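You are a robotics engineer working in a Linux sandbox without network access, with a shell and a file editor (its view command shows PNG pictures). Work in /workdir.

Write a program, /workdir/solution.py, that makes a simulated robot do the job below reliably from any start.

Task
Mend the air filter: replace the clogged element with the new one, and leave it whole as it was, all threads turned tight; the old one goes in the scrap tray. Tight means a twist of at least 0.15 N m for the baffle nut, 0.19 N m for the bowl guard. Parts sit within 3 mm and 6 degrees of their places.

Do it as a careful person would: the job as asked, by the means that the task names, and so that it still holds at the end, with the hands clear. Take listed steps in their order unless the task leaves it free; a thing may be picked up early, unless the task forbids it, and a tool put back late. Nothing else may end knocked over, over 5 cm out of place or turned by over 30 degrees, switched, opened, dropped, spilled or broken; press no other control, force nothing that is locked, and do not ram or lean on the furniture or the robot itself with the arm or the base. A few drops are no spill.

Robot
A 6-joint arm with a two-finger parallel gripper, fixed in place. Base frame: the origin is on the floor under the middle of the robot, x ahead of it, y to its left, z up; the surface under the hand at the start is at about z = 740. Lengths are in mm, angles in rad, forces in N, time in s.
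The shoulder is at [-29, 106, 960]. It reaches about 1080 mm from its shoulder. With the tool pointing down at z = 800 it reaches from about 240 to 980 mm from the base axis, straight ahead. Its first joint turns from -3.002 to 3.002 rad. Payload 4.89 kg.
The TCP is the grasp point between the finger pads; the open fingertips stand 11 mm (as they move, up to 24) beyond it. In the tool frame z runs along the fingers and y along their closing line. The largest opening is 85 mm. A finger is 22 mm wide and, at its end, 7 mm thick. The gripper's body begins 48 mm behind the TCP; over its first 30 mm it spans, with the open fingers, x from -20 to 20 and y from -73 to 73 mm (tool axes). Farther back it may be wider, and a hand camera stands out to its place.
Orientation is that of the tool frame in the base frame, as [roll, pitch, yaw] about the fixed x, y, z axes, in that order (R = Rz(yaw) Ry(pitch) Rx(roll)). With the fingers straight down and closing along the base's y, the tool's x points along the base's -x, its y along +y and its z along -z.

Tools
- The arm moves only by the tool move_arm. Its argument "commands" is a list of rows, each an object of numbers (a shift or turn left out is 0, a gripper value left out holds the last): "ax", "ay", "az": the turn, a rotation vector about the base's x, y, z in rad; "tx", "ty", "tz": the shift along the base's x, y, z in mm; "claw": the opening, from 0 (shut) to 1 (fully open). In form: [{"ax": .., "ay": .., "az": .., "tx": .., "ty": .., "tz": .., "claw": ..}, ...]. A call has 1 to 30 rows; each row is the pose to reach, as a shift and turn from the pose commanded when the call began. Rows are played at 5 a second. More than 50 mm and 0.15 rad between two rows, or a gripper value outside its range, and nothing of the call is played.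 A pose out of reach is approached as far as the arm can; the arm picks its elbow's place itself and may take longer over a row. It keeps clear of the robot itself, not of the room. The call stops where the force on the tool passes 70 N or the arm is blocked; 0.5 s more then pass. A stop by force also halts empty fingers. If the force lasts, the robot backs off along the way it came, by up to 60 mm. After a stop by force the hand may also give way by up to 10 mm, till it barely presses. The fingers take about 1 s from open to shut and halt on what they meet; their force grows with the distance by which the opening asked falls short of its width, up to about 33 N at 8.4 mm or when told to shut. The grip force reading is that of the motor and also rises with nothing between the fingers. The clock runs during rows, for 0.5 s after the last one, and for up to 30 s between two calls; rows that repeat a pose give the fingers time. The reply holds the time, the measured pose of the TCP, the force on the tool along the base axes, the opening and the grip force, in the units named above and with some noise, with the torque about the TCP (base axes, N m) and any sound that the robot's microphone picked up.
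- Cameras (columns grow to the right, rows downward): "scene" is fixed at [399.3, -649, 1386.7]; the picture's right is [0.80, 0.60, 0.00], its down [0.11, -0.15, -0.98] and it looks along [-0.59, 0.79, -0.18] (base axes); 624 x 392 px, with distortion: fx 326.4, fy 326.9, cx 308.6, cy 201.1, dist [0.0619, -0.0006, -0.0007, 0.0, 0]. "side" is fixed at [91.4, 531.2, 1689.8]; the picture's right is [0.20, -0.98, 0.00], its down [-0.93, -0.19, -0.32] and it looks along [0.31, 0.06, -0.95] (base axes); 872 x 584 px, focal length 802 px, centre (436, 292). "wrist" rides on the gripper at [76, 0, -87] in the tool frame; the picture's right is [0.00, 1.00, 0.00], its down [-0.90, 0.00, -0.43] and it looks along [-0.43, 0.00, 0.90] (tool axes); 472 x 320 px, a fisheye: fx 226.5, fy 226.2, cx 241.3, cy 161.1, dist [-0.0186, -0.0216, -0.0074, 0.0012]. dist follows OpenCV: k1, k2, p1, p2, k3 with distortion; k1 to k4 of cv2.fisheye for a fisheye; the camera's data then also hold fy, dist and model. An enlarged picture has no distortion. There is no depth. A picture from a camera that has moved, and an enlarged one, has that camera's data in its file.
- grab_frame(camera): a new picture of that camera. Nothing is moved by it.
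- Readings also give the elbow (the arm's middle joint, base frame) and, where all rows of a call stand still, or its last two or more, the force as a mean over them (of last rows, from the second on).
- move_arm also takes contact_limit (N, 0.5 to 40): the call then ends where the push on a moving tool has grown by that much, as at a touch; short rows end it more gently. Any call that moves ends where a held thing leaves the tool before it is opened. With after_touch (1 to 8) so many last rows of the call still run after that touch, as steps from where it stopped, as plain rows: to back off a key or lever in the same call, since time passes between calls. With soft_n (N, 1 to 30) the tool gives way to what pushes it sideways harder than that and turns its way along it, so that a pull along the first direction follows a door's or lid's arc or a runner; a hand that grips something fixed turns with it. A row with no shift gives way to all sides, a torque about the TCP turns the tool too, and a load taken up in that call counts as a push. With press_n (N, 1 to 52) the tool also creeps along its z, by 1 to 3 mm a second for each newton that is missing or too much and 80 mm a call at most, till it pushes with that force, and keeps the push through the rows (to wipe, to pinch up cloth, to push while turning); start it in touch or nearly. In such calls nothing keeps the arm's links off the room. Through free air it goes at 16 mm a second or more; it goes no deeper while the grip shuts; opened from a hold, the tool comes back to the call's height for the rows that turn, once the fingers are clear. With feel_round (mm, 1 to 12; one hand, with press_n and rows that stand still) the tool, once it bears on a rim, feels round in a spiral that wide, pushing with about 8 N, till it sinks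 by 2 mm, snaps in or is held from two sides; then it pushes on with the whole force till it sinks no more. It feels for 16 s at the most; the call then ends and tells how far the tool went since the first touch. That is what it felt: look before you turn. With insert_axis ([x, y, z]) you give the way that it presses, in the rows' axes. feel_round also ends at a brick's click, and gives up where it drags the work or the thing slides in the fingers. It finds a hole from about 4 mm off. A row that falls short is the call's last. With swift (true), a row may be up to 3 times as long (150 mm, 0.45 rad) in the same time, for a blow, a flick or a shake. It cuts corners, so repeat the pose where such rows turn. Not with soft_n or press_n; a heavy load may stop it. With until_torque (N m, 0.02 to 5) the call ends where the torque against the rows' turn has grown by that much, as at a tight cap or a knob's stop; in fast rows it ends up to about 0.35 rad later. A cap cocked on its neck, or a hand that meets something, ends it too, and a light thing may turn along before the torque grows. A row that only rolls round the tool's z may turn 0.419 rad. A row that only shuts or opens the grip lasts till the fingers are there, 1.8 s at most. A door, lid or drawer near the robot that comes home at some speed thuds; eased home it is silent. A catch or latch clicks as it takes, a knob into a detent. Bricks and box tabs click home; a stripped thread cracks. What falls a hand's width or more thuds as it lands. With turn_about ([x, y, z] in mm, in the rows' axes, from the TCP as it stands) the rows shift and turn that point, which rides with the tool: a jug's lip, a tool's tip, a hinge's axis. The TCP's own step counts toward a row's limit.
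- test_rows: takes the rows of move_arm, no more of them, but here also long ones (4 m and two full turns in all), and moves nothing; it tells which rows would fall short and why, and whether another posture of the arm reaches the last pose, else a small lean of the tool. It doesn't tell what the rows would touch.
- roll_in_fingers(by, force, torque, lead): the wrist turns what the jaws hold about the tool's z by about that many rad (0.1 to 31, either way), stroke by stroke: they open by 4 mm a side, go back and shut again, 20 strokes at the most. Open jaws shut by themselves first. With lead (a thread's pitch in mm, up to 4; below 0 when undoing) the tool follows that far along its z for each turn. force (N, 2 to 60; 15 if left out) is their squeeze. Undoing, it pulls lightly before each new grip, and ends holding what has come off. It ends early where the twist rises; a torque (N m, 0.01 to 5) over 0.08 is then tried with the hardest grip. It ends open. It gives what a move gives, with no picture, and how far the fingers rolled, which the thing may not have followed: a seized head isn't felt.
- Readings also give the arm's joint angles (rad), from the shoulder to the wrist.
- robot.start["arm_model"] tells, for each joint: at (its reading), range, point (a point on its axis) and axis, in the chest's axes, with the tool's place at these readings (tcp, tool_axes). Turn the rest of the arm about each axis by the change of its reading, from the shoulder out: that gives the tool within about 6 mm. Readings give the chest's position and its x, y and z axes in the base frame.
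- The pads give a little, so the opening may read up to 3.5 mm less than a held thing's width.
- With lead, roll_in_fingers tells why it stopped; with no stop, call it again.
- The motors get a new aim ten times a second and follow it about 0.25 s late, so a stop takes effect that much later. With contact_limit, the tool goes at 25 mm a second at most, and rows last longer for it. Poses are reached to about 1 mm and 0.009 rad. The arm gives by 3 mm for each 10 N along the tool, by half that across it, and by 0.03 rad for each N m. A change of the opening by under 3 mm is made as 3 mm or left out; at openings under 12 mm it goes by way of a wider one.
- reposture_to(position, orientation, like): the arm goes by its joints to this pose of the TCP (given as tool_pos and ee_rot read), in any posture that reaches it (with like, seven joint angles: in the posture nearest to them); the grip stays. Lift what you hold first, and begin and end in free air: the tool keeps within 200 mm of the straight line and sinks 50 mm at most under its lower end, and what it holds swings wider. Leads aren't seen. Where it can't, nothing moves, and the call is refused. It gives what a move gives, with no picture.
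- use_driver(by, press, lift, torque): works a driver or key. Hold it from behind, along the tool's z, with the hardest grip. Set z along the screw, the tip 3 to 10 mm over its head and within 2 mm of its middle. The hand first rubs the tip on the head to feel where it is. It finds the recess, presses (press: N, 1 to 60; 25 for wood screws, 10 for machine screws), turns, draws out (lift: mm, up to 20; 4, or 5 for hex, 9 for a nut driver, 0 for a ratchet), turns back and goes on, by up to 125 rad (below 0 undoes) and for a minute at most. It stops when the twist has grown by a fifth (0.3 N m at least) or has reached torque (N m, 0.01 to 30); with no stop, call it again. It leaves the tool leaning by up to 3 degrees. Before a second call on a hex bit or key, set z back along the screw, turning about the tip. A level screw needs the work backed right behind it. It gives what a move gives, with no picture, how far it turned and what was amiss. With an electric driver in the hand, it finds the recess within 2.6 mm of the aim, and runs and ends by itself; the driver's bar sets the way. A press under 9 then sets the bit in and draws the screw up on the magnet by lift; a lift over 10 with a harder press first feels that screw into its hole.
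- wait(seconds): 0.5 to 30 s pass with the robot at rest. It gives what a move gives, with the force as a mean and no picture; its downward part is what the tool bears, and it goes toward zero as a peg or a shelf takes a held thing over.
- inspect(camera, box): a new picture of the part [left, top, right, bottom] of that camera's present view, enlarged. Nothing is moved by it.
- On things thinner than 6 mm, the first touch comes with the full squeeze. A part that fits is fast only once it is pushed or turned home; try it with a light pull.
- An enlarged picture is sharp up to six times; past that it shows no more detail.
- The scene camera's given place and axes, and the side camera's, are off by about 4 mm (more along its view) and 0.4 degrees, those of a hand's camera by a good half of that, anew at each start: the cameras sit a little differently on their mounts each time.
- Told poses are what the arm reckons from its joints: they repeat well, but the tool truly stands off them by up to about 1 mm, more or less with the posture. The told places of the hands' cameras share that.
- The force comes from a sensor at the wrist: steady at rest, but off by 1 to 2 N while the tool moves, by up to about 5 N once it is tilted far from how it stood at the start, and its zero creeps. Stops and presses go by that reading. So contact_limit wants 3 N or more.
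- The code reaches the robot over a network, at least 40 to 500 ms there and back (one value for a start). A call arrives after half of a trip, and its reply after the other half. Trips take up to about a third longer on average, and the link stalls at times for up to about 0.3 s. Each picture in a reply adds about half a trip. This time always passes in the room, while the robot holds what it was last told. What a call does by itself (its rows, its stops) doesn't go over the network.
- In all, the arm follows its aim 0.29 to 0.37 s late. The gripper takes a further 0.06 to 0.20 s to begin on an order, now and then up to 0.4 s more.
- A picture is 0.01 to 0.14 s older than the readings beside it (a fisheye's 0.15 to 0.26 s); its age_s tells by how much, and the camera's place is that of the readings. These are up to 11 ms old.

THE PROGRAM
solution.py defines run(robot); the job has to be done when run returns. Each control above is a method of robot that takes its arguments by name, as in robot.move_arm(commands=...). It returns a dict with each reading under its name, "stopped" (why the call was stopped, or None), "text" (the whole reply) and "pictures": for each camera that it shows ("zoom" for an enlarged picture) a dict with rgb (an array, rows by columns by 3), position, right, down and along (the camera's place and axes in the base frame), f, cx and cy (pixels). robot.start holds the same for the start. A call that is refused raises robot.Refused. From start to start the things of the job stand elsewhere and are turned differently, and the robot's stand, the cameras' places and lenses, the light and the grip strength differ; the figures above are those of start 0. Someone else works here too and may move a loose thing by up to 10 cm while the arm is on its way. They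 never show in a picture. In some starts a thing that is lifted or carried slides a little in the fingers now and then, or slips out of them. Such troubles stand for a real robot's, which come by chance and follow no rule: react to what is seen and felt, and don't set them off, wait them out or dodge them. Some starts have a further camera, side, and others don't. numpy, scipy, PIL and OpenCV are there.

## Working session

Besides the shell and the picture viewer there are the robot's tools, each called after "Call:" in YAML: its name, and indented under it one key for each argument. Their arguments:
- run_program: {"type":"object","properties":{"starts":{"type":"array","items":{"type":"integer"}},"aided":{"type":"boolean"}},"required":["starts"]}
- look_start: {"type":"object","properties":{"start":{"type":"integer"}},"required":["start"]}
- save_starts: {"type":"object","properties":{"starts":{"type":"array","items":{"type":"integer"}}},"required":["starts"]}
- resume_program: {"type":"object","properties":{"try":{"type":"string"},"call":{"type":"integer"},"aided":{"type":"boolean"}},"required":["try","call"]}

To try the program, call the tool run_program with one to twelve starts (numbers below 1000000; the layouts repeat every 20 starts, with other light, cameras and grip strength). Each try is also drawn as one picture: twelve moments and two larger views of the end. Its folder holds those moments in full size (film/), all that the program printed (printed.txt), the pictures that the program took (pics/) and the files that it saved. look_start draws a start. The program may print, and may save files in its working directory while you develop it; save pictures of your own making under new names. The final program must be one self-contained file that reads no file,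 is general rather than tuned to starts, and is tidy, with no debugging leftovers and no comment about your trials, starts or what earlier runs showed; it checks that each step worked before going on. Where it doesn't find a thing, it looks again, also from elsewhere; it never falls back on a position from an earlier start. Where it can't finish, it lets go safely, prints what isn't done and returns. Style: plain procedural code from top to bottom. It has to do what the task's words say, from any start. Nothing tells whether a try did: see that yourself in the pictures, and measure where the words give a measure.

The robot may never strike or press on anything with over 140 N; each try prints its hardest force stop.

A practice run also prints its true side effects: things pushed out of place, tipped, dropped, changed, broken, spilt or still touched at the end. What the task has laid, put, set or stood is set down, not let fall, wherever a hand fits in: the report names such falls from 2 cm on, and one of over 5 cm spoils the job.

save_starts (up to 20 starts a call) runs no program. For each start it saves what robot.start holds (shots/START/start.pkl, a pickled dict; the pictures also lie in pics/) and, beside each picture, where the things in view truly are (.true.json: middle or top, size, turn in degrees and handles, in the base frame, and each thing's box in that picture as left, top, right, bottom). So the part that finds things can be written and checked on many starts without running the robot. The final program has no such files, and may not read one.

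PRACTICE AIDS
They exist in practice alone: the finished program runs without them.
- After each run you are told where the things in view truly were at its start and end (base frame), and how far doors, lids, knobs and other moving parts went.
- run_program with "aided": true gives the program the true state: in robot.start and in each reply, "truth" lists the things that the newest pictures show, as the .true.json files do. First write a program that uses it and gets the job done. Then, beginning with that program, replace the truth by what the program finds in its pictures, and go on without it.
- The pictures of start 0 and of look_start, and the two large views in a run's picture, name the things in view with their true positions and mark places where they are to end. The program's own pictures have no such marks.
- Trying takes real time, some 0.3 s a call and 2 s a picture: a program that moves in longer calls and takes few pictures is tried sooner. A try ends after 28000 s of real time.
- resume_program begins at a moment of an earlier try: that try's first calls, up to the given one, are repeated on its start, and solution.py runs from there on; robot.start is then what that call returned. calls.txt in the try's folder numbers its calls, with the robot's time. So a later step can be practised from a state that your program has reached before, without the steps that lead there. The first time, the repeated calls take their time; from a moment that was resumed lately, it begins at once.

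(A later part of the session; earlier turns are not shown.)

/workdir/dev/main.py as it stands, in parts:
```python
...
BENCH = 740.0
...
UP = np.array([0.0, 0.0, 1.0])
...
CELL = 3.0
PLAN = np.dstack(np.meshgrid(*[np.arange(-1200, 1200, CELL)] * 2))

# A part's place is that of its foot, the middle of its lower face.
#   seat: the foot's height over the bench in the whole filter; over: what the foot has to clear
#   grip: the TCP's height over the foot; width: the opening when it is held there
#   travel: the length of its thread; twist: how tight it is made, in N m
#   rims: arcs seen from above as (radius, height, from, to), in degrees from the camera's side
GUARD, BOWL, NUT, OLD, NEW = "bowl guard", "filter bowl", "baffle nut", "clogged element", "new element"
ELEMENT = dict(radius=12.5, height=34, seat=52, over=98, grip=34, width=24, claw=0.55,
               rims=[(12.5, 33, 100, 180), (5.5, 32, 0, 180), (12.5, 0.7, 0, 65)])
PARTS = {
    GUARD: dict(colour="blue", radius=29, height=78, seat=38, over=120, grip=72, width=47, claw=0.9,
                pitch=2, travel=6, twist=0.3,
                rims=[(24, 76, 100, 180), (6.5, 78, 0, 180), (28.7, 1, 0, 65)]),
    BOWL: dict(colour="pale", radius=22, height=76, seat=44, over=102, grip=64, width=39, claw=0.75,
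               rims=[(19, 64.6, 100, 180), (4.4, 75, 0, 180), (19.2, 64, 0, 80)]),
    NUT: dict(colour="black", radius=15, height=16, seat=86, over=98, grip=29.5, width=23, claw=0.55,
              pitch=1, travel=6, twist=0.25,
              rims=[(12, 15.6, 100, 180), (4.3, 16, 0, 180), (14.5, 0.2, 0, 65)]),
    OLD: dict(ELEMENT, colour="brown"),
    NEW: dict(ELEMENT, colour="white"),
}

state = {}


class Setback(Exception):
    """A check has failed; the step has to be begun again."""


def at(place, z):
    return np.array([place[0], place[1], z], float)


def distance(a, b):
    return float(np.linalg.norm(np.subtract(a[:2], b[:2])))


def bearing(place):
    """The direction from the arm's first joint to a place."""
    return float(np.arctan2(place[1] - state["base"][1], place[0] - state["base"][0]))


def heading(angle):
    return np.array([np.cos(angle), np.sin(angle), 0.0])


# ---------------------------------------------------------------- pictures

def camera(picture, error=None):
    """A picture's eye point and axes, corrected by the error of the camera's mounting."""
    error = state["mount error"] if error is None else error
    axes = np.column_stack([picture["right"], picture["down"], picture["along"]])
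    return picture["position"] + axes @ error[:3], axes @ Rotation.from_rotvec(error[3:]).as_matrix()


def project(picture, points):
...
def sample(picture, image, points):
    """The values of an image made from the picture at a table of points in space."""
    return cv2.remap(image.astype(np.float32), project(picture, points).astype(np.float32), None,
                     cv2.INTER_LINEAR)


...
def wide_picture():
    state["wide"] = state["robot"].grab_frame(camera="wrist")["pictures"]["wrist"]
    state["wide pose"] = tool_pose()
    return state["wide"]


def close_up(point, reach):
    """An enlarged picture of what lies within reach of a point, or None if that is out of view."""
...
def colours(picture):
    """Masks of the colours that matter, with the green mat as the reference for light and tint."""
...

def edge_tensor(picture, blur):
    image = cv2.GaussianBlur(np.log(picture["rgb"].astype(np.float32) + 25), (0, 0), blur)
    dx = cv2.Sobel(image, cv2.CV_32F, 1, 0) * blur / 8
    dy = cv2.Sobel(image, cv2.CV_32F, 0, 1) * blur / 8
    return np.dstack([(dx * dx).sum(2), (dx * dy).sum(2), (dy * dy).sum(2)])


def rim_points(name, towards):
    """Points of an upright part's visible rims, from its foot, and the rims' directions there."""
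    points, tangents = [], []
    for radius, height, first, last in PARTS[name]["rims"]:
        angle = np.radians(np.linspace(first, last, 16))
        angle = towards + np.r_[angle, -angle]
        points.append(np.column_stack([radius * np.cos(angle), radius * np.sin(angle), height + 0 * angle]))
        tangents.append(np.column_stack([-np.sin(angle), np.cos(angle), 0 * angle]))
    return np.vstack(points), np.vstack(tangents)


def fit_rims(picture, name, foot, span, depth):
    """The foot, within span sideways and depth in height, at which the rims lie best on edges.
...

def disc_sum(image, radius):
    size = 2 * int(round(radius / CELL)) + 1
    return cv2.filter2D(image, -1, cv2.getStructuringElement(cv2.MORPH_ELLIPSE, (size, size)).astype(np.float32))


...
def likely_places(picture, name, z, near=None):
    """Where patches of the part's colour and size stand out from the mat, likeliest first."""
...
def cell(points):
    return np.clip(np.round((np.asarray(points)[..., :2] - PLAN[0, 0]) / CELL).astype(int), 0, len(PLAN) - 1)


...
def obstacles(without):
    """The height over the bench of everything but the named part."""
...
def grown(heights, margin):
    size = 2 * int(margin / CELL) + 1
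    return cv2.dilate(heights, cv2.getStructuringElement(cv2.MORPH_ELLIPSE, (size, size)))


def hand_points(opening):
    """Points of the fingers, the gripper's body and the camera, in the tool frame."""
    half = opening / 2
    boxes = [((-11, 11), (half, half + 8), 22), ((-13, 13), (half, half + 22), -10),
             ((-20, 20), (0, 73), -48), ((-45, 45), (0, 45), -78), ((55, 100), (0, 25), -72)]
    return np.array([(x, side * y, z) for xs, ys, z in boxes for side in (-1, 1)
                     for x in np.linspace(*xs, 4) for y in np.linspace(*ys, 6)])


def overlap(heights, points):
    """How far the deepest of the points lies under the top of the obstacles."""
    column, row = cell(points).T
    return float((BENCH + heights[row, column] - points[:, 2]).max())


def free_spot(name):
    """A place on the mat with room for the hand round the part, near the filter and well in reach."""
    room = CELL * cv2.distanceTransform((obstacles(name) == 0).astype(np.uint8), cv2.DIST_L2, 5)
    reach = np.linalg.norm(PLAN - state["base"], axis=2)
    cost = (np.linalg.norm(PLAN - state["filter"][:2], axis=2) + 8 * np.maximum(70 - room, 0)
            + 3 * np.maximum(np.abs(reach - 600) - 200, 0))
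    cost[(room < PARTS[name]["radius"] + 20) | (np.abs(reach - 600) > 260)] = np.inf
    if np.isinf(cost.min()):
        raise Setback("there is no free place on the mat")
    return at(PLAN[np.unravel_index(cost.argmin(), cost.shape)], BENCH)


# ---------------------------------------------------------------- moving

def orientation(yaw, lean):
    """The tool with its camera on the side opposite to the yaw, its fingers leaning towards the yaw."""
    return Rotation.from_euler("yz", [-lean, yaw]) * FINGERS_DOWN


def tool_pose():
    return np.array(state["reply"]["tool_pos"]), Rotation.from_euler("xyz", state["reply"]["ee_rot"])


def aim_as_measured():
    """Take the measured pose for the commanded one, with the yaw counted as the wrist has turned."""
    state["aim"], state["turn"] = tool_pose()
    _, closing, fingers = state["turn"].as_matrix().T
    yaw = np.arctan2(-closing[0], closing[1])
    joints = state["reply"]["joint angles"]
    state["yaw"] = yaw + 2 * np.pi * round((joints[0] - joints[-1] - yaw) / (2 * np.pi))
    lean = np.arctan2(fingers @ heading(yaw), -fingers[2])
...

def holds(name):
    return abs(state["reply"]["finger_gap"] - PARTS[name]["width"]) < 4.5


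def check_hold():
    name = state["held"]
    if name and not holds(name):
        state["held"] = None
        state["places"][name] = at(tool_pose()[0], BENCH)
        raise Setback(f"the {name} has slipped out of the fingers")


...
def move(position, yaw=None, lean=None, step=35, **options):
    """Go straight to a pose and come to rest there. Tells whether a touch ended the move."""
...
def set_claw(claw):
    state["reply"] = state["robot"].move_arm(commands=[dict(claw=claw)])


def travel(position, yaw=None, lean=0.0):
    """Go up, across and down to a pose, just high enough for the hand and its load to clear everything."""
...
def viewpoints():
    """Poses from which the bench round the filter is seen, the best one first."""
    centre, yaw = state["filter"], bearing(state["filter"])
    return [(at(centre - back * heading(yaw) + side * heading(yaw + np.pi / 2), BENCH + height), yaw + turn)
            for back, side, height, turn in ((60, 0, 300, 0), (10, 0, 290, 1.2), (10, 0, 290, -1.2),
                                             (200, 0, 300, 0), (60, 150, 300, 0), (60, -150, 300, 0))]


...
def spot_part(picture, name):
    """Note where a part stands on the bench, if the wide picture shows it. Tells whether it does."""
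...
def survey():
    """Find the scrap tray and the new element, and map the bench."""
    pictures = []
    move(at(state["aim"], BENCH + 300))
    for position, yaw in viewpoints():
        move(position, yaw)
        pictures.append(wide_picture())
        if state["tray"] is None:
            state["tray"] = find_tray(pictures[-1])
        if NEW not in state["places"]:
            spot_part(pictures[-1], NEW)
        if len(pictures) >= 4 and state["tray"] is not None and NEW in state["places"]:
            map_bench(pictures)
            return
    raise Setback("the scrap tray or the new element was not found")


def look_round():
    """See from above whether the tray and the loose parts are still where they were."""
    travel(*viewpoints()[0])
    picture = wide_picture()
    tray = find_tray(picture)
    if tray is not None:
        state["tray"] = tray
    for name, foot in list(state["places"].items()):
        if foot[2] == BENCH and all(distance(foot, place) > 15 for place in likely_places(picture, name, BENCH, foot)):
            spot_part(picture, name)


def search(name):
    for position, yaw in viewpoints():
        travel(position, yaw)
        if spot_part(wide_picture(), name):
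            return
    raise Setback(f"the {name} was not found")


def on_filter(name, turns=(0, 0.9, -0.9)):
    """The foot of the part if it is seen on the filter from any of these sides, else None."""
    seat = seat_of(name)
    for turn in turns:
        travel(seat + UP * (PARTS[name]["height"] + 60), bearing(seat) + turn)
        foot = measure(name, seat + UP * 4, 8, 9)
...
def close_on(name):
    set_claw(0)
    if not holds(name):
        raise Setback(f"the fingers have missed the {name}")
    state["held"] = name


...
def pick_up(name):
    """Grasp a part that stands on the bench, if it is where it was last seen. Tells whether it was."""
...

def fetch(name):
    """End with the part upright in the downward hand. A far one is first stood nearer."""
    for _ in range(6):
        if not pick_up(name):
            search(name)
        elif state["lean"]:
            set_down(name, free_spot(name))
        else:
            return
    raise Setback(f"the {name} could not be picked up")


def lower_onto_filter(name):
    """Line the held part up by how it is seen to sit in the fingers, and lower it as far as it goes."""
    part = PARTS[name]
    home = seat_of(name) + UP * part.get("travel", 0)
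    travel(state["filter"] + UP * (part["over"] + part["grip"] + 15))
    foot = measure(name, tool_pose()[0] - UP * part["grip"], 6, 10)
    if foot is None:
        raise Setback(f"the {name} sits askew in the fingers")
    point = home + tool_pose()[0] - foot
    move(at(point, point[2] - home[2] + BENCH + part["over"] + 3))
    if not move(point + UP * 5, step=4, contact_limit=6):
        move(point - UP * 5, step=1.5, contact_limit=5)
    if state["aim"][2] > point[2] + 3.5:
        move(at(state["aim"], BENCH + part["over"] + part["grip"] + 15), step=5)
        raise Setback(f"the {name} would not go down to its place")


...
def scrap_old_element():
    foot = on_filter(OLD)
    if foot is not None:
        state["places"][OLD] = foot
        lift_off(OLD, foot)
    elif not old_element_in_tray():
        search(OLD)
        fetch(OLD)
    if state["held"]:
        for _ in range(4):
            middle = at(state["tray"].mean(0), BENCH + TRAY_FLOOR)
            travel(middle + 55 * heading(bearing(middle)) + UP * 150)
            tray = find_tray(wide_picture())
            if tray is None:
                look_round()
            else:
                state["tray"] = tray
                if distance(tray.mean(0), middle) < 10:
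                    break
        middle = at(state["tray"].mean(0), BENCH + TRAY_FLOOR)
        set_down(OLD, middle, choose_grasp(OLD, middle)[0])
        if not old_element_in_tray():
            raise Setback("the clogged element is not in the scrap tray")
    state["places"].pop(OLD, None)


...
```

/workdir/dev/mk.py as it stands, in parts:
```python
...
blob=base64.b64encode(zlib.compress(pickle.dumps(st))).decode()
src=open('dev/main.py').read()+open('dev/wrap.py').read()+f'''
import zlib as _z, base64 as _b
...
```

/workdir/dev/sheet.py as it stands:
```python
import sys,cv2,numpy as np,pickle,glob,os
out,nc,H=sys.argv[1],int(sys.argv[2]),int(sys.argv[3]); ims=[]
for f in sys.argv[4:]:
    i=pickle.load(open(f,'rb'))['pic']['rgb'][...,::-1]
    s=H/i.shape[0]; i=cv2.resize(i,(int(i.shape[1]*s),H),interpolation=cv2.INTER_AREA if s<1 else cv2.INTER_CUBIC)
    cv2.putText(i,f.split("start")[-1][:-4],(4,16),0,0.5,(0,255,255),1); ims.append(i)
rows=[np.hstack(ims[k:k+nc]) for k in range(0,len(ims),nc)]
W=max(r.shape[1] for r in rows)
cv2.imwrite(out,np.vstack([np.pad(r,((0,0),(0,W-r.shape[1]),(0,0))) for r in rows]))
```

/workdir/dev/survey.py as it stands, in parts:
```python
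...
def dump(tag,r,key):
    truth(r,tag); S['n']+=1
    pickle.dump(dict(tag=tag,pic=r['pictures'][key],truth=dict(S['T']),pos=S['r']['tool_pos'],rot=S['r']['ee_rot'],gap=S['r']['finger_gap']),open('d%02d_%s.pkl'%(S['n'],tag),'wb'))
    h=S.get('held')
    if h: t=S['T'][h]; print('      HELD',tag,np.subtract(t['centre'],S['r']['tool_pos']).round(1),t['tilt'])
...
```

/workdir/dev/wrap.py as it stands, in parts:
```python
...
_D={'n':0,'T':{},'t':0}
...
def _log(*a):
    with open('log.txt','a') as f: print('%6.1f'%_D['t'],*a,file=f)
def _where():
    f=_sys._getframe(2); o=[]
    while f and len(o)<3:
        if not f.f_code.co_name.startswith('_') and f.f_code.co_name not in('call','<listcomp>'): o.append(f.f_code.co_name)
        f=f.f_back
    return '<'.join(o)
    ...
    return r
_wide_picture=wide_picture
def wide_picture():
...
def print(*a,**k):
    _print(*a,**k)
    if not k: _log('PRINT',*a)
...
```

View /workdir/view/m.png

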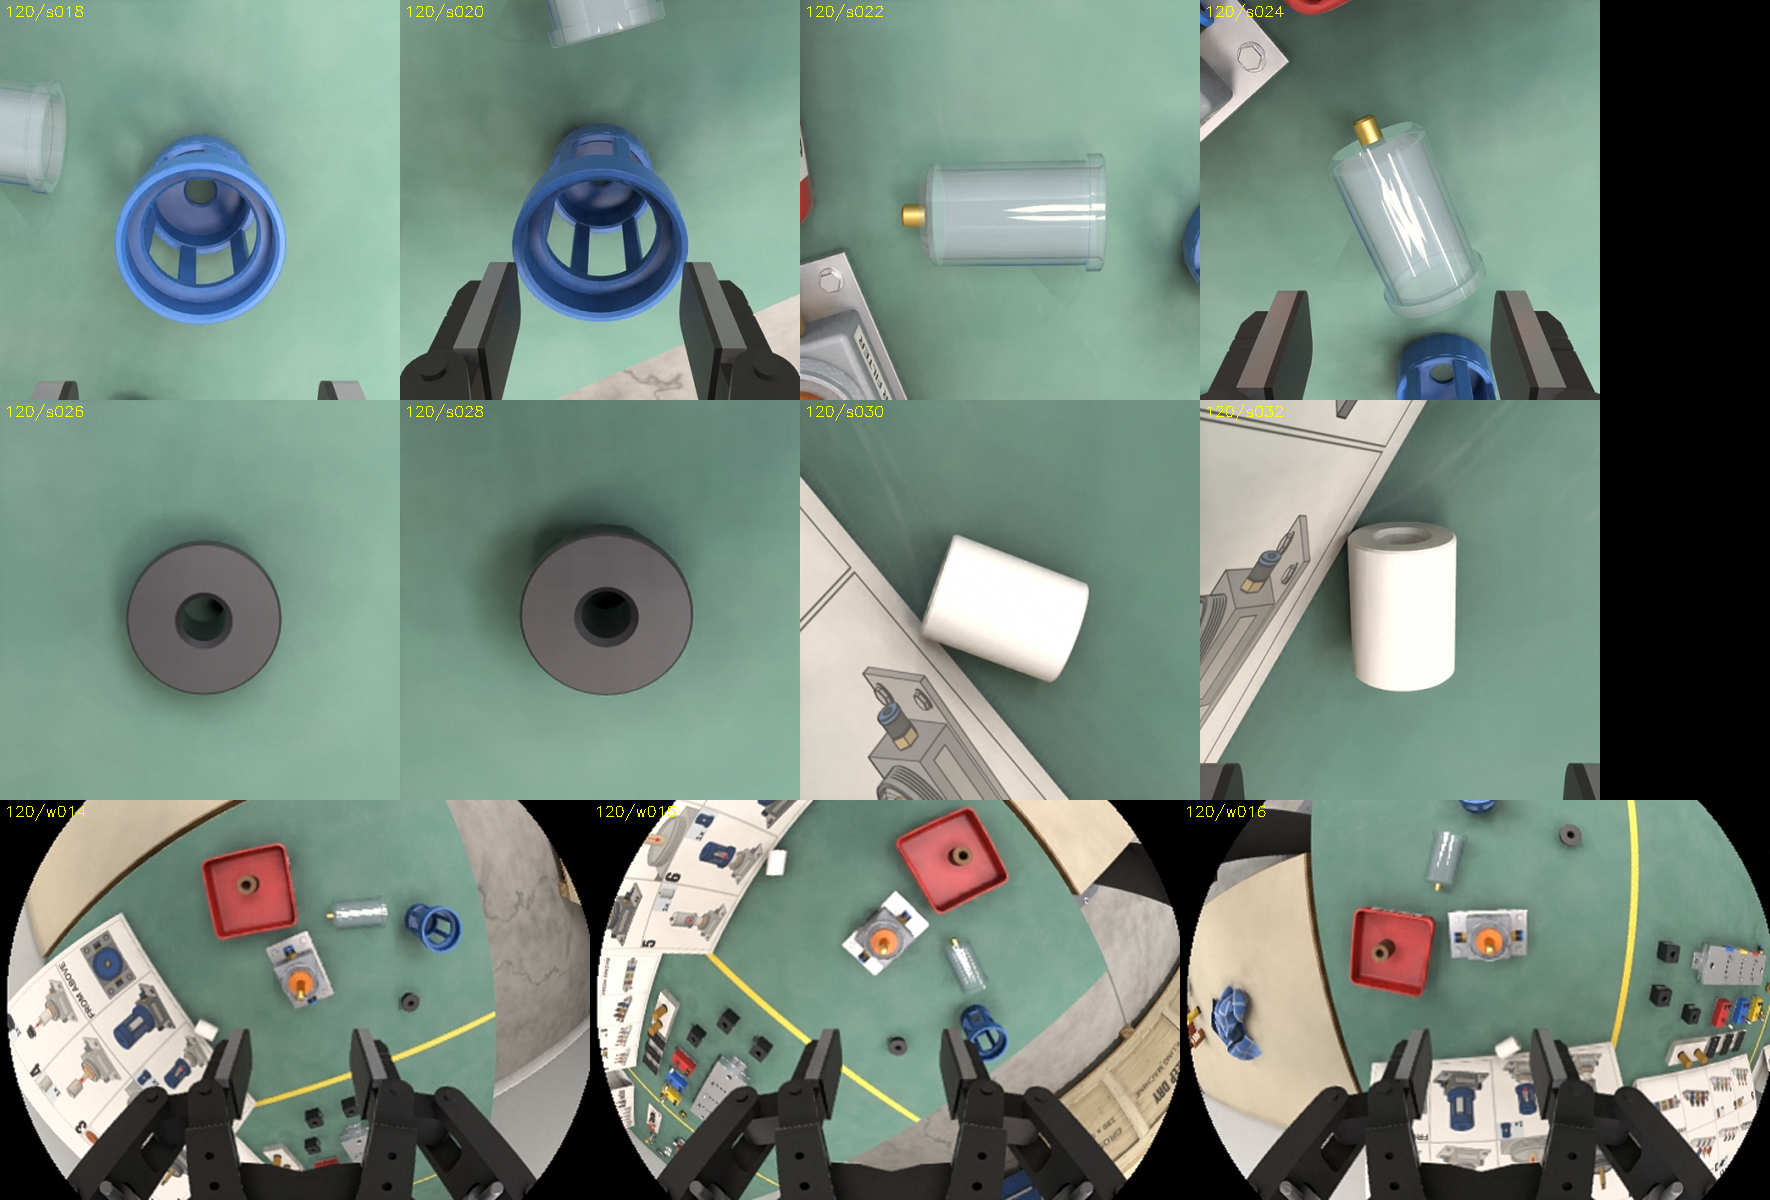

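```bash
cd /workdir; grep -E "SEE0(18|2|3)" runs/019_start120/log.txt | cut -c1-170; cat > dev/t8.py <<'E'
import sys,pickle,numpy as np,cv2
sys.path.insert(0,'dev'); import main as M
def load(f):
    d=pickle.load(open(f,'rb')); M.state.update({'mount error':d['fix'],'mat rgb':d['mat'],'held':None}); return d
for f,name,H in (('s018',M.GUARD,78),('s020',M.GUARD,78),('s026',M.NUT,16),('s028',M.NUT,16)):
    d=load(f'runs/019_start120/{f}.pkl'); P=M.PARTS[name]; keep=P['rims']
    P['rims']=[(P['radius'],H,0,180)]
    foot,m=M.fit_rims(d['pic'],name,M.at(d['truth']['centre'],740),6,0); print(f,foot,m)
    out=[]
    for r in np.arange(3,P['radius']+1,.5):
        P['rims']=[(r,H,0,180)]; out.append((float(r),round(float(M.fit_rims(d['pic'],name,foot,.3,0)[1][0]),2)))
    print([o for o in out if o[1]>.45]); P['rims']=keep
E
python3 dev/t8.py; python3 dev/sheet.py view/m.png 3 500 runs/015_start120/s015.pkl runs/015_start120/s002.pkl runs/015_start120/s021.pkl
```

```text
 602.0    SEE018 job<run<<module> bowl guard NO [164.  678.2 740. ] d [-3.   5.2  0. ] m [0.57 0.49 0.43] err [-3.   5.2  0. ]
 610.2    SEE020 job<run<<module> bowl guard OK [161.9 673.7 740. ] d [-5.1  0.7  0. ] m [0.68 0.53 0.53] err [-5.1  0.7  0. ]
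 618.9    SEE022 job<run<<module> filter bowl NO [260.2 619.1 740. ] d [ 3.2 -8.9  0. ] m [0.18 0.16 0.24] err [ 3.2 -8.9 17. ]
 627.2    SEE024 job<run<<module> filter bowl NO [257.2 625.3 740. ] d [ 0.2 -2.7  0. ] m [0.36 0.1  0.18] err [ 0.2 -2.7 17. ]
 635.3    SEE026 job<run<<module> baffle nut NO [220.8 792.6 740. ] d [0.8 2.6 0. ] m [0.51 0.1  0.79] err [0.8 2.6 0. ]
 643.6    SEE028 job<run<<module> baffle nut NO [218.2 790.6 740. ] d [-1.8  0.6  0. ] m [0.48 0.18 0.65] err [-1.8  0.6  0. ]
 652.6    SEE030 job<run<<module> new element NO [535.9 709.  740. ] d [-0.1  3.   0. ] m [0.47 0.17 0.37] err [-0.1  3.   5. ]
 661.0    SEE032 job<run<<module> new element NO [535.3 706.3 740. ] d [-0.7  0.3  0. ] m [0.5  0.06 0.32] err [-0.7  0.3  5. ]
s018 [167.45 672.7  740.  ] [0.72938678]
[(15.0, 0.47), (15.5, 0.48), (20.0, 0.47), (20.5, 0.49), (21.0, 0.48), (21.5, 0.46), (22.0, 0.55), (22.5, 0.54), (23.0, 0.5), (23.5, 0.57), (24.0, 0.68), (24.5, 0.72), (25.0, 0.76), (25.5, 0.77), (26.0, 0.75), (26.5, 0.75), (27.0, 0.72), (27.5, 0.63), (28.0, 0.65), (28.5, 0.75), (29.0, 0.73), (29.5, 0.58)]
s020 [167.75 672.88 740.  ] [0.65780829]
[(8.5, 0.5), (9.0, 0.56), (9.5, 0.56), (10.0, 0.51), (16.0, 0.46), (16.5, 0.46), (17.5, 0.47), (23.5, 0.54), (24.0, 0.64), (24.5, 0.73), (25.0, 0.79), (25.5, 0.75), (26.0, 0.7), (26.5, 0.73), (27.0, 0.62), (27.5, 0.63), (28.0, 0.66), (28.5, 0.73), (29.0, 0.66)]
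s026 [220.18 789.22 740.  ] [0.76923994]
[(4.0, 0.6), (4.5, 0.71), (5.0, 0.67), (5.5, 0.86), (6.0, 0.64), (14.0, 0.49), (14.5, 0.78), (15.0, 0.77), (15.5, 0.65)]
s028 [220.78 789.13 740.  ] [0.77822019]
[(3.5, 0.5), (4.0, 0.81), (4.5, 0.82), (5.0, 0.7), (5.5, 0.88), (6.0, 0.56), (14.0, 0.55), (14.5, 0.81), (15.0, 0.78)]
```

View /workdir/view/m.png

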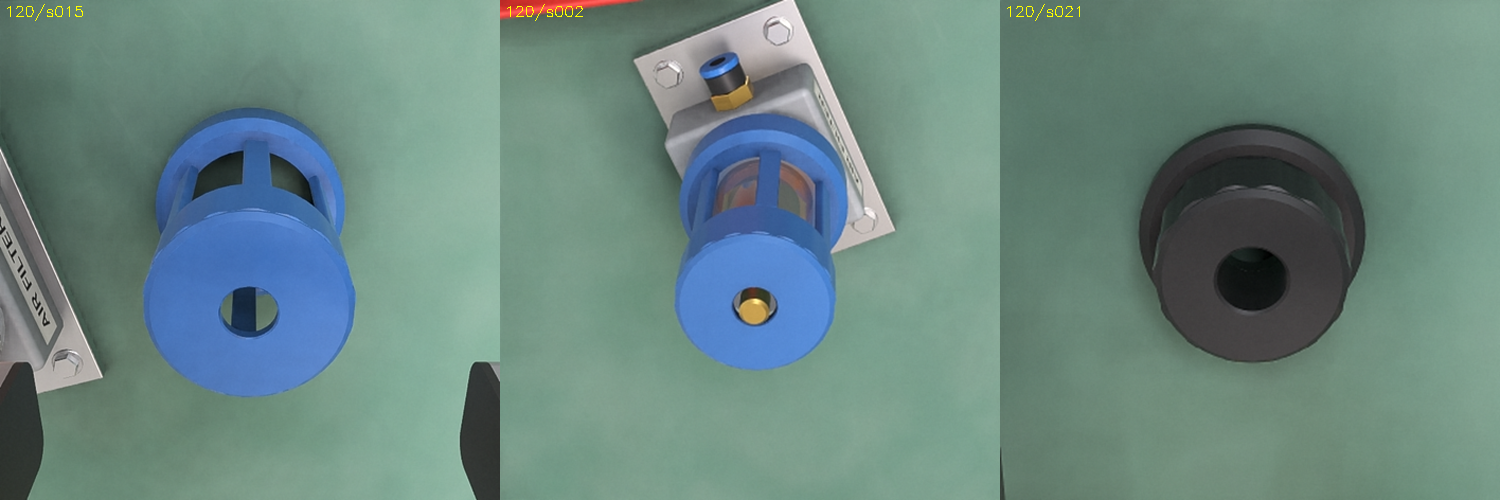

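```bash
cd /workdir; cp dev/main.py dev/main_v1.py; python3 - <<'E'
s=open('dev/main.py').read()
def rep(a,b,n=1):
    global s
    assert s.count(a)>=1,a
    assert n==0 or s.count(a)==n,(a,s.count(a))
    s=s.replace(a,b)
a=s.index("# A part's place is"); b=s.index("state = {}")
s=s[:a]+'''# A part's place is that of its foot, the middle of its lower face.
#   seat: the foot's height over the bench in the whole filter; over: what the foot has to clear
#   grip: the TCP's height over the foot; width: the opening when it is held; claw: the one before
#   travel: the length of its thread; twist: how tight it is made, in N m
#   rims, upturned: arcs seen from above as (radius, height, from, to), in degrees from the camera's side
#   body: the cylinders that it is made of, as (radius, from, to); hold: where it is taken when it lies
#   match: how well a picture has to fit the rims
GUARD, BOWL, NUT, OLD, NEW = "bowl guard", "filter bowl", "baffle nut", "clogged element", "new element"
ELEMENT = dict(radius=12.5, height=34, seat=52, over=98, grip=34, width=24, claw=0.55, match=0.56,
               rims=[(12.5, 33, 100, 180), (5.5, 32, 0, 180), (12.5, 0.7, 0, 65)],
               body=[(12.5, 0, 17), (12.5, 17, 34)], hold=22)
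PARTS = {
    GUARD: dict(colour="blue", radius=29, height=78, seat=38, over=120, grip=72, width=47, claw=0.9,
                pitch=2, travel=6, twist=0.3, match=0.63,
                rims=[(24, 76, 100, 180), (6.5, 78, 0, 180), (28.7, 1, 0, 65)],
                upturned=[(28.7, 78, 0, 180), (25.2, 78, 0, 180)],
                body=[(29, 0, 14), (24, 14, 77)], hold=66),
    BOWL: dict(colour="pale", radius=22, height=76, seat=44, over=102, grip=64, width=39, claw=0.75, match=0.54,
               rims=[(19, 64.6, 100, 180), (4.4, 75, 0, 180), (19.2, 64, 0, 80)],
               body=[(22, 0, 6), (19.5, 6, 64), (4.4, 68, 76)], hold=50),
    NUT: dict(colour="black", radius=15, height=16, seat=86, over=98, grip=29.5, width=23, claw=0.55,
              pitch=1, travel=6, twist=0.25, match=0.58,
              rims=[(12, 15.6, 100, 180), (4.3, 16, 0, 180), (14.5, 0.2, 0, 65)],
              upturned=[(14.7, 16, 0, 180), (5.5, 16, 0, 180)],
              body=[(15, 0, 3), (12, 4, 16)], hold=11),
    OLD: dict(ELEMENT, colour="brown"),
    NEW: dict(ELEMENT, colour="white"),
}

# The hand's lean as it takes a fallen part and as it puts it down again: nearly a quarter turn.
LEAN_TAKING, LEAN_PUTTING = 0.55, -0.9

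'''+s[b:]
a=s.index("def rim_points"); b=s.index("def disc_sum")
s=s[:a]+'''def edge_match(picture, tensor, origins, points, tangents):
    """How well each point of a model, set at each of the origins, lies on an edge that runs its way."""
    model = origins.mean(0) + points
    along = project(picture, model + tangents / 10) - project(picture, model)
    u, v = (along / np.linalg.norm(along, axis=1, keepdims=True)).T
    xx, xy, yy = np.moveaxis(sample(picture, tensor, origins[:, None] + points), -1, 0)
    strength = np.sqrt(xx + yy) + 1e-6
    return ((xx * v * v - 2 * xy * u * v + yy * u * u) / strength ** 2) ** 2 * strength / (strength + 0.04)


def square_grid(span, step):
    x, y = np.meshgrid(*[np.arange(-span, span + step / 2, step)] * 2)
    return np.column_stack([x.ravel(), y.ravel(), np.zeros(x.size)])


def rim_points(rims, towards):
    """Points of a standing part's visible rims, from the place where it stands, and their directions."""
    points, tangents = [], []
    for radius, height, first, last in rims:
        angle = np.radians(np.linspace(first, last, 16))
        angle = towards + np.r_[angle, -angle]
        points.append(np.column_stack([radius * np.cos(angle), radius * np.sin(angle), height + 0 * angle]))
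        tangents.append(np.column_stack([-np.sin(angle), np.cos(angle), 0 * angle]))
    return np.vstack(points), np.vstack(tangents)


def fit_rims(picture, rims, foot, span, depth):
    """The foot, within span sideways and depth in height, at which the rims lie best on edges.

    Also gives how well each rim matches there, from 0 to 1.
    """
    eye = camera(picture)[0]
    ray = foot + UP * rims[0][1] - eye
    step = min(span / 8, 1.5)
    while True:
        tensor = edge_tensor(picture, 0.8 * step * picture["f"] / np.linalg.norm(ray))
        levels = np.linspace(-depth, depth, 9 if depth else 1)
        feet = np.vstack([foot + square_grid(span, step) + level * ray / ray[2] for level in levels])
        match = edge_match(picture, tensor, feet, *rim_points(rims, np.arctan2(eye[1] - foot[1], eye[0] - foot[0])))
        best = match.mean(1).argmax()
        foot = feet[best]
        if step < 0.15:
            return foot, match[best].reshape(len(rims), -1).mean(1)
        span, step, depth = 1.6 * step, 0.4 * step, 0.4 * depth


def recognise(picture, name, guess, span, depth):
    """The foot of the part if the close-up shows it upright near the guess, else None."""
    part = PARTS[name]
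    foot, match = fit_rims(picture, part["rims"], guess, span, depth)
    radius, height = part["rims"][0][:2]
    face = np.array([[foot + UP * height + 0.75 * radius * heading(a) for a in np.linspace(0, 6.2, 24)]])
    coloured = name in (BOWL, state["held"]) or sample(picture, colours(picture)[part["colour"]], face).mean() > 0.3
    return foot if coloured and match.mean() > part["match"] and match.min() > 0.35 else None


def measure(name, guess, span=8, depth=0):
    part = PARTS[name]
    picture = close_up(guess + UP * 0.6 * part["height"], part["radius"] + 0.25 * part["height"] + span + 4)
    return None if picture is None else recognise(picture, name, guess, span, depth)


def outline(name, axis, view):
    """Points of a lying part's flanks and of the near halves of its ends, from its middle, and their directions."""
    body = PARTS[name]["body"]
    side = np.cross(axis, view)
    side /= np.linalg.norm(side)
    near = np.cross(axis, side)
    points, tangents = [], []
    for radius, first, last in body:
        points += [np.outer(np.linspace(first, last, 10)[1:-1], axis) + sign * radius * side for sign in (-1, 1)]
        tangents.append(np.tile(axis, (16, 1)))
    angle = np.linspace(0.3, np.pi - 0.3, 16)
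    for radius, height in ((body[0][0], body[0][1]), (body[1][0], body[1][2])):
        points.append(height * axis + radius * (np.outer(np.cos(angle), side) + np.outer(np.sin(angle), near)))
        tangents.append(np.outer(np.cos(angle), near) - np.outer(np.sin(angle), side))
    return np.vstack(points) - axis * PARTS[name]["height"] / 2, np.vstack(tangents)


def fit_lying(picture, name, guess, angle, span):
    """The match, middle and axis of a part that lies near the guess and points roughly along the angle."""
    (wide, _, first), (narrow, _, last) = PARTS[name]["body"][:2]
    slope, half = (wide - narrow) / (last - first), PARTS[name]["height"] / 2
    middle = at(guess, BENCH + wide - slope * (half - first))
    view = middle - camera(picture)[0]
    step, swing = span / 10, np.pi / 4
    while True:
        tensor = edge_tensor(picture, 0.8 * step * picture["f"] / np.linalg.norm(view))
        middles = middle + square_grid(span, step)
        angles = angle + np.linspace(-swing, swing, 15)
        axes = [(heading(a) - slope * UP) / np.hypot(1, slope) for a in angles]
        match = np.array([edge_match(picture, tensor, middles, *outline(name, axis, view)).mean(1) for axis in axes])
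        turn, shift = np.unravel_index(match.argmax(), match.shape)
        middle, angle = middles[shift], angles[turn]
        if step < 0.3:
            return match.max(), middle, axes[turn]
        span, step, swing = 1.6 * step, 0.4 * step, 0.4 * swing


def measure_fallen(name, guess):
    """The middle and axis of the part if a close-up shows it lying or upside down near the guess, else None."""
    part = PARTS[name]
    span = 6 + 0.3 * part["height"]
    picture = close_up(at(guess, BENCH + part["radius"]), part["radius"] + 0.3 * part["height"] + span)
    if picture is None:
        return None
    fits = [fit_lying(picture, name, guess, quarter * np.pi / 2, span) for quarter in range(4)]
    if "upturned" in part:
        place, match = fit_rims(picture, part["upturned"], at(guess, BENCH), span, 0)
        fits.append((match.min(), place + UP * part["height"] / 2, -UP))
    match, middle, axis = max(fits, key=lambda fit: fit[0])
    return (middle, axis) if match > 0.55 else None


'''+s[b:]
rep('''def edge_tensor(picture, blur):
''','''def edge_tensor(picture, blur):
    blur = max(blur, 1.5)
''')
rep('''    """Points of the fingers, the gripper's body and the camera, in the tool frame."""''','''    """Points of the fingers, the gripper's body, the camera and the wrist, in the tool frame."""''')
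rep('''((55, 100), (0, 25), -72)]
''','''((55, 100), (0, 25), -72)]
    boxes += [((-50, 50), (0, 50), z) for z in (-130, -170, -210, -250)]
''')
rep('''def free_spot(name):
    """A place on the mat with room for the hand round the part, near the filter and well in reach."""
    room = CELL * cv2.distanceTransform((obstacles(name) == 0).astype(np.uint8), cv2.DIST_L2, 5)
''','''def free_room(heights):
    return CELL * cv2.distanceTransform((heights == 0).astype(np.uint8), cv2.DIST_L2, 5)


def free_spot(name):
    """A place on the mat with room for the hand round the part, near the filter and well in reach."""
    room = free_room(obstacles(name))
''')
rep('''    return at(PLAN[np.unravel_index(cost.argmin(), cost.shape)], BENCH)
''','''    return at(PLAN[np.unravel_index(cost.argmin(), cost.shape)], BENCH)


def room_to_turn(name):
    """A place on the mat, and a yaw across the arm, at which the hand can lean far both ways."""
    heights = obstacles(name)
    room = free_room(heights)[::5, ::5]
    places = PLAN[::5, ::5]
    fit = (room > PARTS[name]["radius"] + 15) & (np.abs(np.linalg.norm(places - state["base"], axis=2) - 620) < 200)
    heights, points = grown(heights, 12), hand_points(85 * PARTS[name]["claw"])
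    options = []
    for place, space in zip(places[fit], room[fit]):
        for yaw in bearing(place) + np.array([-1.9, -1.6, -1.3, 1.3, 1.6, 1.9]):
            hand = np.vstack([orientation(yaw, lean).apply(points) for lean in (LEAN_TAKING, LEAN_PUTTING)])
            crowding = max(overlap(heights, at(place, BENCH + 30) + hand), 0)
            options.append((3 * crowding - min(space, 90), *place, yaw))
    if not options:
        raise Setback("there is no free place on the mat")
    _, x, y, yaw = min(options)
    return np.array([x, y, BENCH]), yaw
''')
rep('''def holds(name):
    return abs(state["reply"]["finger_gap"] - PARTS[name]["width"]) < 4.5
''','''def holds(name):
    return state["reply"]["finger_gap"] > PARTS[name]["width"] - 4.5
''')
rep('''def heading(angle):
    return np.array([np.cos(angle), np.sin(angle), 0.0])
''','''def heading(angle):
    return np.array([np.cos(angle), np.sin(angle), 0.0])


def wrapped(yaw, place):
    """The same yaw, counted within half a turn of the bearing of a place."""
    return bearing(place) + (yaw - bearing(place) + np.pi) % (2 * np.pi) - np.pi
''')
rep('''        if foot[2] == BENCH and all(distance(foot, place) > 15 for place in likely_places(picture, name, BENCH, foot)):
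            spot_part(picture, name)
''','''        if foot[2] == BENCH and name != state["held"]:
            if all(distance(foot, place) > 15 for place in likely_places(picture, name, BENCH, foot)):
                spot_part(picture, name)
''')
rep('''def search(name):
    for position, yaw in viewpoints():
        travel(position, yaw)
        if spot_part(wide_picture(), name):
            return
    raise Setback(f"the {name} was not found")
''','''def search(name):
    """The middle and axis of a part that is loose on the bench."""
    for position, yaw in viewpoints():
        travel(position, yaw)
        picture = wide_picture()
        if spot_part(picture, name):
            return state["places"][name] + UP * PARTS[name]["height"] / 2, UP
        for guess in likely_places(picture, name, BENCH, state["places"].get(name, state["filter"])):
            pose = measure_fallen(name, guess)
            if pose is not None:
                return pose
    raise Setback(f"the {name} was not found")
''')
rep('''def fetch(name):''','''def take_fallen(name, middle, axis, yaw, lean):
    """Grasp a part that lies or is upside down, and lift it."""
    part = PARTS[name]
    set_claw(part["claw"] + 0.1)
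    travel(middle - 100 * orientation(yaw, lean).apply(UP), yaw, lean)
    pose = measure_fallen(name, middle)
    if pose is None:
        raise Setback(f"the fallen {name} was not seen clearly enough")
    middle, axis = pose
    upturned = axis[2] < -0.9
    point = middle + axis * ((7 if upturned else part["hold"]) - part["height"] / 2)
    if not upturned:
        yaw += np.arctan(np.tan(np.arctan2(axis[1], axis[0]) - yaw))
    fingers = orientation(yaw, lean).apply(UP)
    point -= fingers * max(10, 24 - (point[2] - BENCH - 2 - 11 * np.sin(lean)) / np.cos(lean))
    move(point - 60 * fingers, yaw)
    if move(point, step=3, contact_limit=4) and np.linalg.norm(state["aim"] - point) > 5:
        move(point - 60 * fingers)
        raise Setback(f"the fingers met something on their way to the {name}")
    close_on(name)
    move(at(state["aim"], BENCH + 200), step=20)


def turn_over(name, middle, axis):
    """Give a fallen part a quarter turn towards upright, or first put it where there is room for that."""
    place, yaw = room_to_turn(name)
    lies_at = yaw if axis[2] < -0.9 else np.arctan2(-axis[1], -axis[0])
    if distance(middle, place) < 20 + PARTS[name]["height"] / 2 and np.cos(lies_at - yaw) > 0.9:
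        take_fallen(name, middle, axis, wrapped(lies_at, middle), LEAN_TAKING)
        lean = LEAN_PUTTING
    else:
        flip = np.pi if np.cos(lies_at - bearing(middle)) < 0 else 0
        take_fallen(name, middle, axis, wrapped(lies_at + flip, middle), 0)
        yaw, lean = wrapped(yaw + flip, place), 0
    travel(at(place, BENCH + 200), yaw, lean)
    move(at(place, BENCH + 110))
    move(at(place, BENCH + 12), step=2.5, contact_limit=4)
    state["held"], state["places"][name] = None, place
    set_claw(PARTS[name]["claw"] + 0.1)
    move(at(state["aim"], BENCH + 200), step=20)


def stand_up(name):
    """Find a loose part and see to it that it stands upright."""
    for _ in range(7):
        middle, axis = search(name)
        if axis[2] > 0.9:
            return
        turn_over(name, middle, axis)
    raise Setback(f"the {name} could not be stood up")


def fetch(name):''')
rep('''        if not pick_up(name):
            search(name)''','''        if not pick_up(name):
            stand_up(name)''')
rep('''is None:
        search(name)''','''is None:
        stand_up(name)''')
rep('''        search(OLD)
''','''        stand_up(OLD)
''')
rep('''    if state["aim"][2] > point[2] + 3.5:
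''','''    if state["aim"][2] > point[2] + 2.5:
        state["reply"] = state["robot"].move_arm(commands=[{}] * 3, press_n=8, feel_round=4)
        aim_as_measured()
        check_hold()
    if state["aim"][2] > point[2] + 4:
''')
open('dev/main.py','w').write(s)
w=open('dev/wrap.py').read()
w=w.replace('''_wide_picture=wide_picture''','''_fit_lying=fit_lying
def fit_lying(picture,name,guess,angle,span):
    r=_fit_lying(picture,name,guess,angle,span); _D['fl']=_D.get('fl',[])[-3:]+[round(float(r[0]),2)]; _D['fp']=picture; return r
_measure_fallen=measure_fallen
def measure_fallen(name,guess):
    _D['fp']=None; r=_measure_fallen(name,guess); _D['n']+=1; t=_D['T'].get(name)
    if _D['fp'] is None: return r
    _log('   FALLEN%03d'%_D['n'],_where(),name,guess.round(),_D['fl'],_D['m'][1].round(2) if 'upturned' in PARTS[name] else '',r and (r[0].round(1),r[1].round(2)),'truth',t and (t['centre'],t['tilt']))
    _pk.dump(dict(pic=_D['fp'],name=name,guess=guess,pose=r,truth=t,fix=state['mount error'],mat=state['mat rgb']),open('f%03d.pkl'%_D['n'],'wb'))
    return r
_wide_picture=wide_picture''')
open('dev/wrap.py','w').write(w)
E
cat > dev/t9.py <<'E'
import sys,pickle,numpy as np,cv2,glob,time
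sys.path.insert(0,'dev'); import main as M
ims=[]
for f in sys.argv[1:]:
    d=pickle.load(open(f,'rb')); M.state.update({'mount error':d['fix'],'mat rgb':d['mat'],'held':None}); name=d['name']; P=M.PARTS[name]; pic=d['pic']
    t0=time.time(); span=6+.3*P['height']; g=d['guess']
    fits=[M.fit_lying(pic,name,g,q*np.pi/2,span) for q in range(4)]
    up=M.fit_rims(pic,P['upturned'],M.at(g,740),span,0) if 'upturned' in P else None
    m,mid,ax=max(fits,key=lambda f:f[0])
    print(f[-14:],name,[round(float(x[0]),2) for x in fits],up and up[1].round(2),mid.round(1),ax.round(2),d['truth'] and (d['truth']['centre'],d['truth']['tilt']),'%.1fs'%(time.time()-t0))
    im=pic['rgb'][...,::-1].copy()
    for p in M.project(pic,mid+M.outline(name,ax,mid-M.camera(pic)[0])[0]): cv2.circle(im,tuple(int(x) for x in p),2,(0,0,255),-1)
    im=cv2.resize(im,(400,400),interpolation=cv2.INTER_AREA); cv2.putText(im,f[-8:-4]+' %.2f'%m,(4,16),0,.5,(0,255,255),1); ims.append(im)
while len(ims)%4: ims.append(ims[0]*0)
cv2.imwrite('view/m.png',np.vstack([np.hstack(ims[k:k+4]) for k in range(0,len(ims),4)]))
E
python3 dev/t9.py $(ls runs/019_start120/s*.pkl | tail -8)
cat > dev/t10.py <<'E'
import sys,pickle,numpy as np,cv2,glob,time
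sys.path.insert(0,'dev'); import main as M
for R in sorted(glob.glob('runs/015*')+glob.glob('runs/014*')):
    ws=[pickle.load(open(f,'rb')) for f in sorted(glob.glob(R+'/w*.pkl'))]
    w=[w for w in ws if w['where'].startswith('look_round<put_on')][0]
    M.state.update(w['state']); M.state['fixtures']=pickle.load(open(R+'/map.pkl','rb'))['fixtures']; o=[]
    for name in (M.GUARD,M.NUT):
        t0=time.time(); p,y=M.room_to_turn(name); H=M.obstacles(name); pts=M.hand_points(85*M.PARTS[name]['claw'])
        o.append((p[:2].tolist(),round(float(y-M.bearing(p)),1),int(M.free_room(H)[tuple(M.cell(p)[::-1])]),[round(M.overlap(M.grown(H,12),M.at(p,770)+M.orientation(y,l).apply(pts))) for l in (.55,-.9)],round(time.time()-t0,1)))
    print(R[-3:],M.state['filter'][:2].round(),o)
E
python3 dev/t10.py
```

```text
rt120/s018.pkl bowl guard [0.36, 0.38, 0.39, 0.39] [0.75 0.78] [167.1 663.1 767. ] [-0.08 -0.99 -0.08] ([167.0, 673.0, 779.0], 180) 0.7s
rt120/s020.pkl bowl guard [0.41, 0.36, 0.37, 0.41] [0.72 0.78] [160.4 672.9 767. ] [ 0.74 -0.66 -0.08] ([167.0, 673.0, 779.0], 180) 0.8s
rt120/s022.pkl filter bowl [0.57, 0.27, 0.28, 0.37] None [257.5 627.9 760.6] [ 0.96 -0.27 -0.04] ([257.0, 628.0, 761.0], 92) 0.6s
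rt120/s024.pkl filter bowl [0.35, 0.28, 0.3, 0.28] None [258.  625.5 760.6] [ 0.94 -0.33 -0.04] ([257.0, 628.0, 761.0], 92) 0.6s
rt120/s026.pkl baffle nut [0.38, 0.38, 0.35, 0.36] [0.77 0.85] [224.4 792.8 753.8] [ 0.75  0.63 -0.22] ([220.0, 790.0, 748.0], 180) 0.5s
rt120/s028.pkl baffle nut [0.32, 0.38, 0.39, 0.39] [0.82 0.87] [220.  787.4 753.8] [-0.88 -0.43 -0.22] ([220.0, 790.0, 748.0], 180) 0.5s
rt120/s030.pkl new element [0.84, 0.84, 0.84, 0.84] None [535.7 705.6 752.5] [ 0.58 -0.81  0.  ] ([536.0, 706.0, 752.0], 90) 0.5s
rt120/s032.pkl new element [0.8, 0.81, 0.8, 0.81] None [536.3 705.4 752.5] [-0.59  0.81  0.  ] ([536.0, 706.0, 752.0], 90) 0.5s
101 [356. 730.] [([180.0, 795.0], -1.9, 105, [-5, -8], 0.1), ([390.0, 555.0], 1.6, 52, [-1, -8], 0.1)]
103 [ 631. -408.] [([465.0, -255.0], -1.3, 93, [-5, -8], 0.1), ([465.0, -255.0], -1.3, 93, [-5, -8], 0.2)]
108 [407. 729.] [([225.0, 690.0], -1.9, 75, [-5, -8], 0.1), ([225.0, 600.0], -1.9, 60, [-5, -8], 0.1)]
117 [407. 730.] [([420.0, 555.0], 1.9, 84, [-5, -8], 0.1), ([285.0, 540.0], 1.9, 56, [2, 0], 0.1)]
120 [357. 680.] [([180.0, 810.0], -1.9, 87, [-5, -8], 0.1), ([195.0, 795.0], -1.3, 98, [-5, -8], 0.1)]
122 [358. 780.] [([495.0, 660.0], 1.3, 87, [-5, 1], 0.1), ([180.0, 660.0], -1.9, 54, [-5, -8], 0.1)]
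124 [406. 730.] [([300.0, 765.0], -1.6, 71, [-5, 9], 0.1), ([285.0, 540.0], 1.9, 68, [9, 6], 0.1)]
125 [356. 630.] [([180.0, 465.0], -1.6, 96, [-1, -8], 0.2), ([180.0, 465.0], -1.6, 96, [-1, -8], 0.2)]
126 [356. 680.] [([180.0, 510.0], -1.6, 92, [-1, -3], 0.1), ([180.0, 510.0], -1.6, 92, [-1, -3], 0.1)]
127 [407. 630.] [([225.0, 555.0], -1.9, 91, [-5, -8], 0.1), ([225.0, 510.0], -1.9, 102, [-5, -8], 0.2)]
129 [356. 780.] [([180.0, 810.0], -1.6, 79, [-1, 1], 0.1), ([180.0, 585.0], -1.3, 67, [8, 12], 0.1)]
130 [357. 630.] [([180.0, 465.0], -1.6, 96, [-1, -8], 0.2), ([180.0, 465.0], -1.6, 96, [-1, -8], 0.2)]
131 [357. 629.] [([180.0, 465.0], -1.3, 99, [-1, -8], 0.1), ([180.0, 465.0], -1.3, 99, [-1, -8], 0.2)]
132 [358. 780.] [([180.0, 765.0], -1.9, 73, [-5, -8], 0.1), ([180.0, 615.0], -1.3, 91, [-1, -8], 0.1)]
133 [357. 680.] [([180.0, 495.0], -1.3, 75, [-2, 0], 0.1), ([180.0, 495.0], -1.3, 75, [-2, 0], 0.1)]
134 [357. 780.] [([180.0, 615.0], -1.3, 96, [-2, -8], 0.1), ([210.0, 585.0], -1.3, 64, [11, 13], 0.1)]
```

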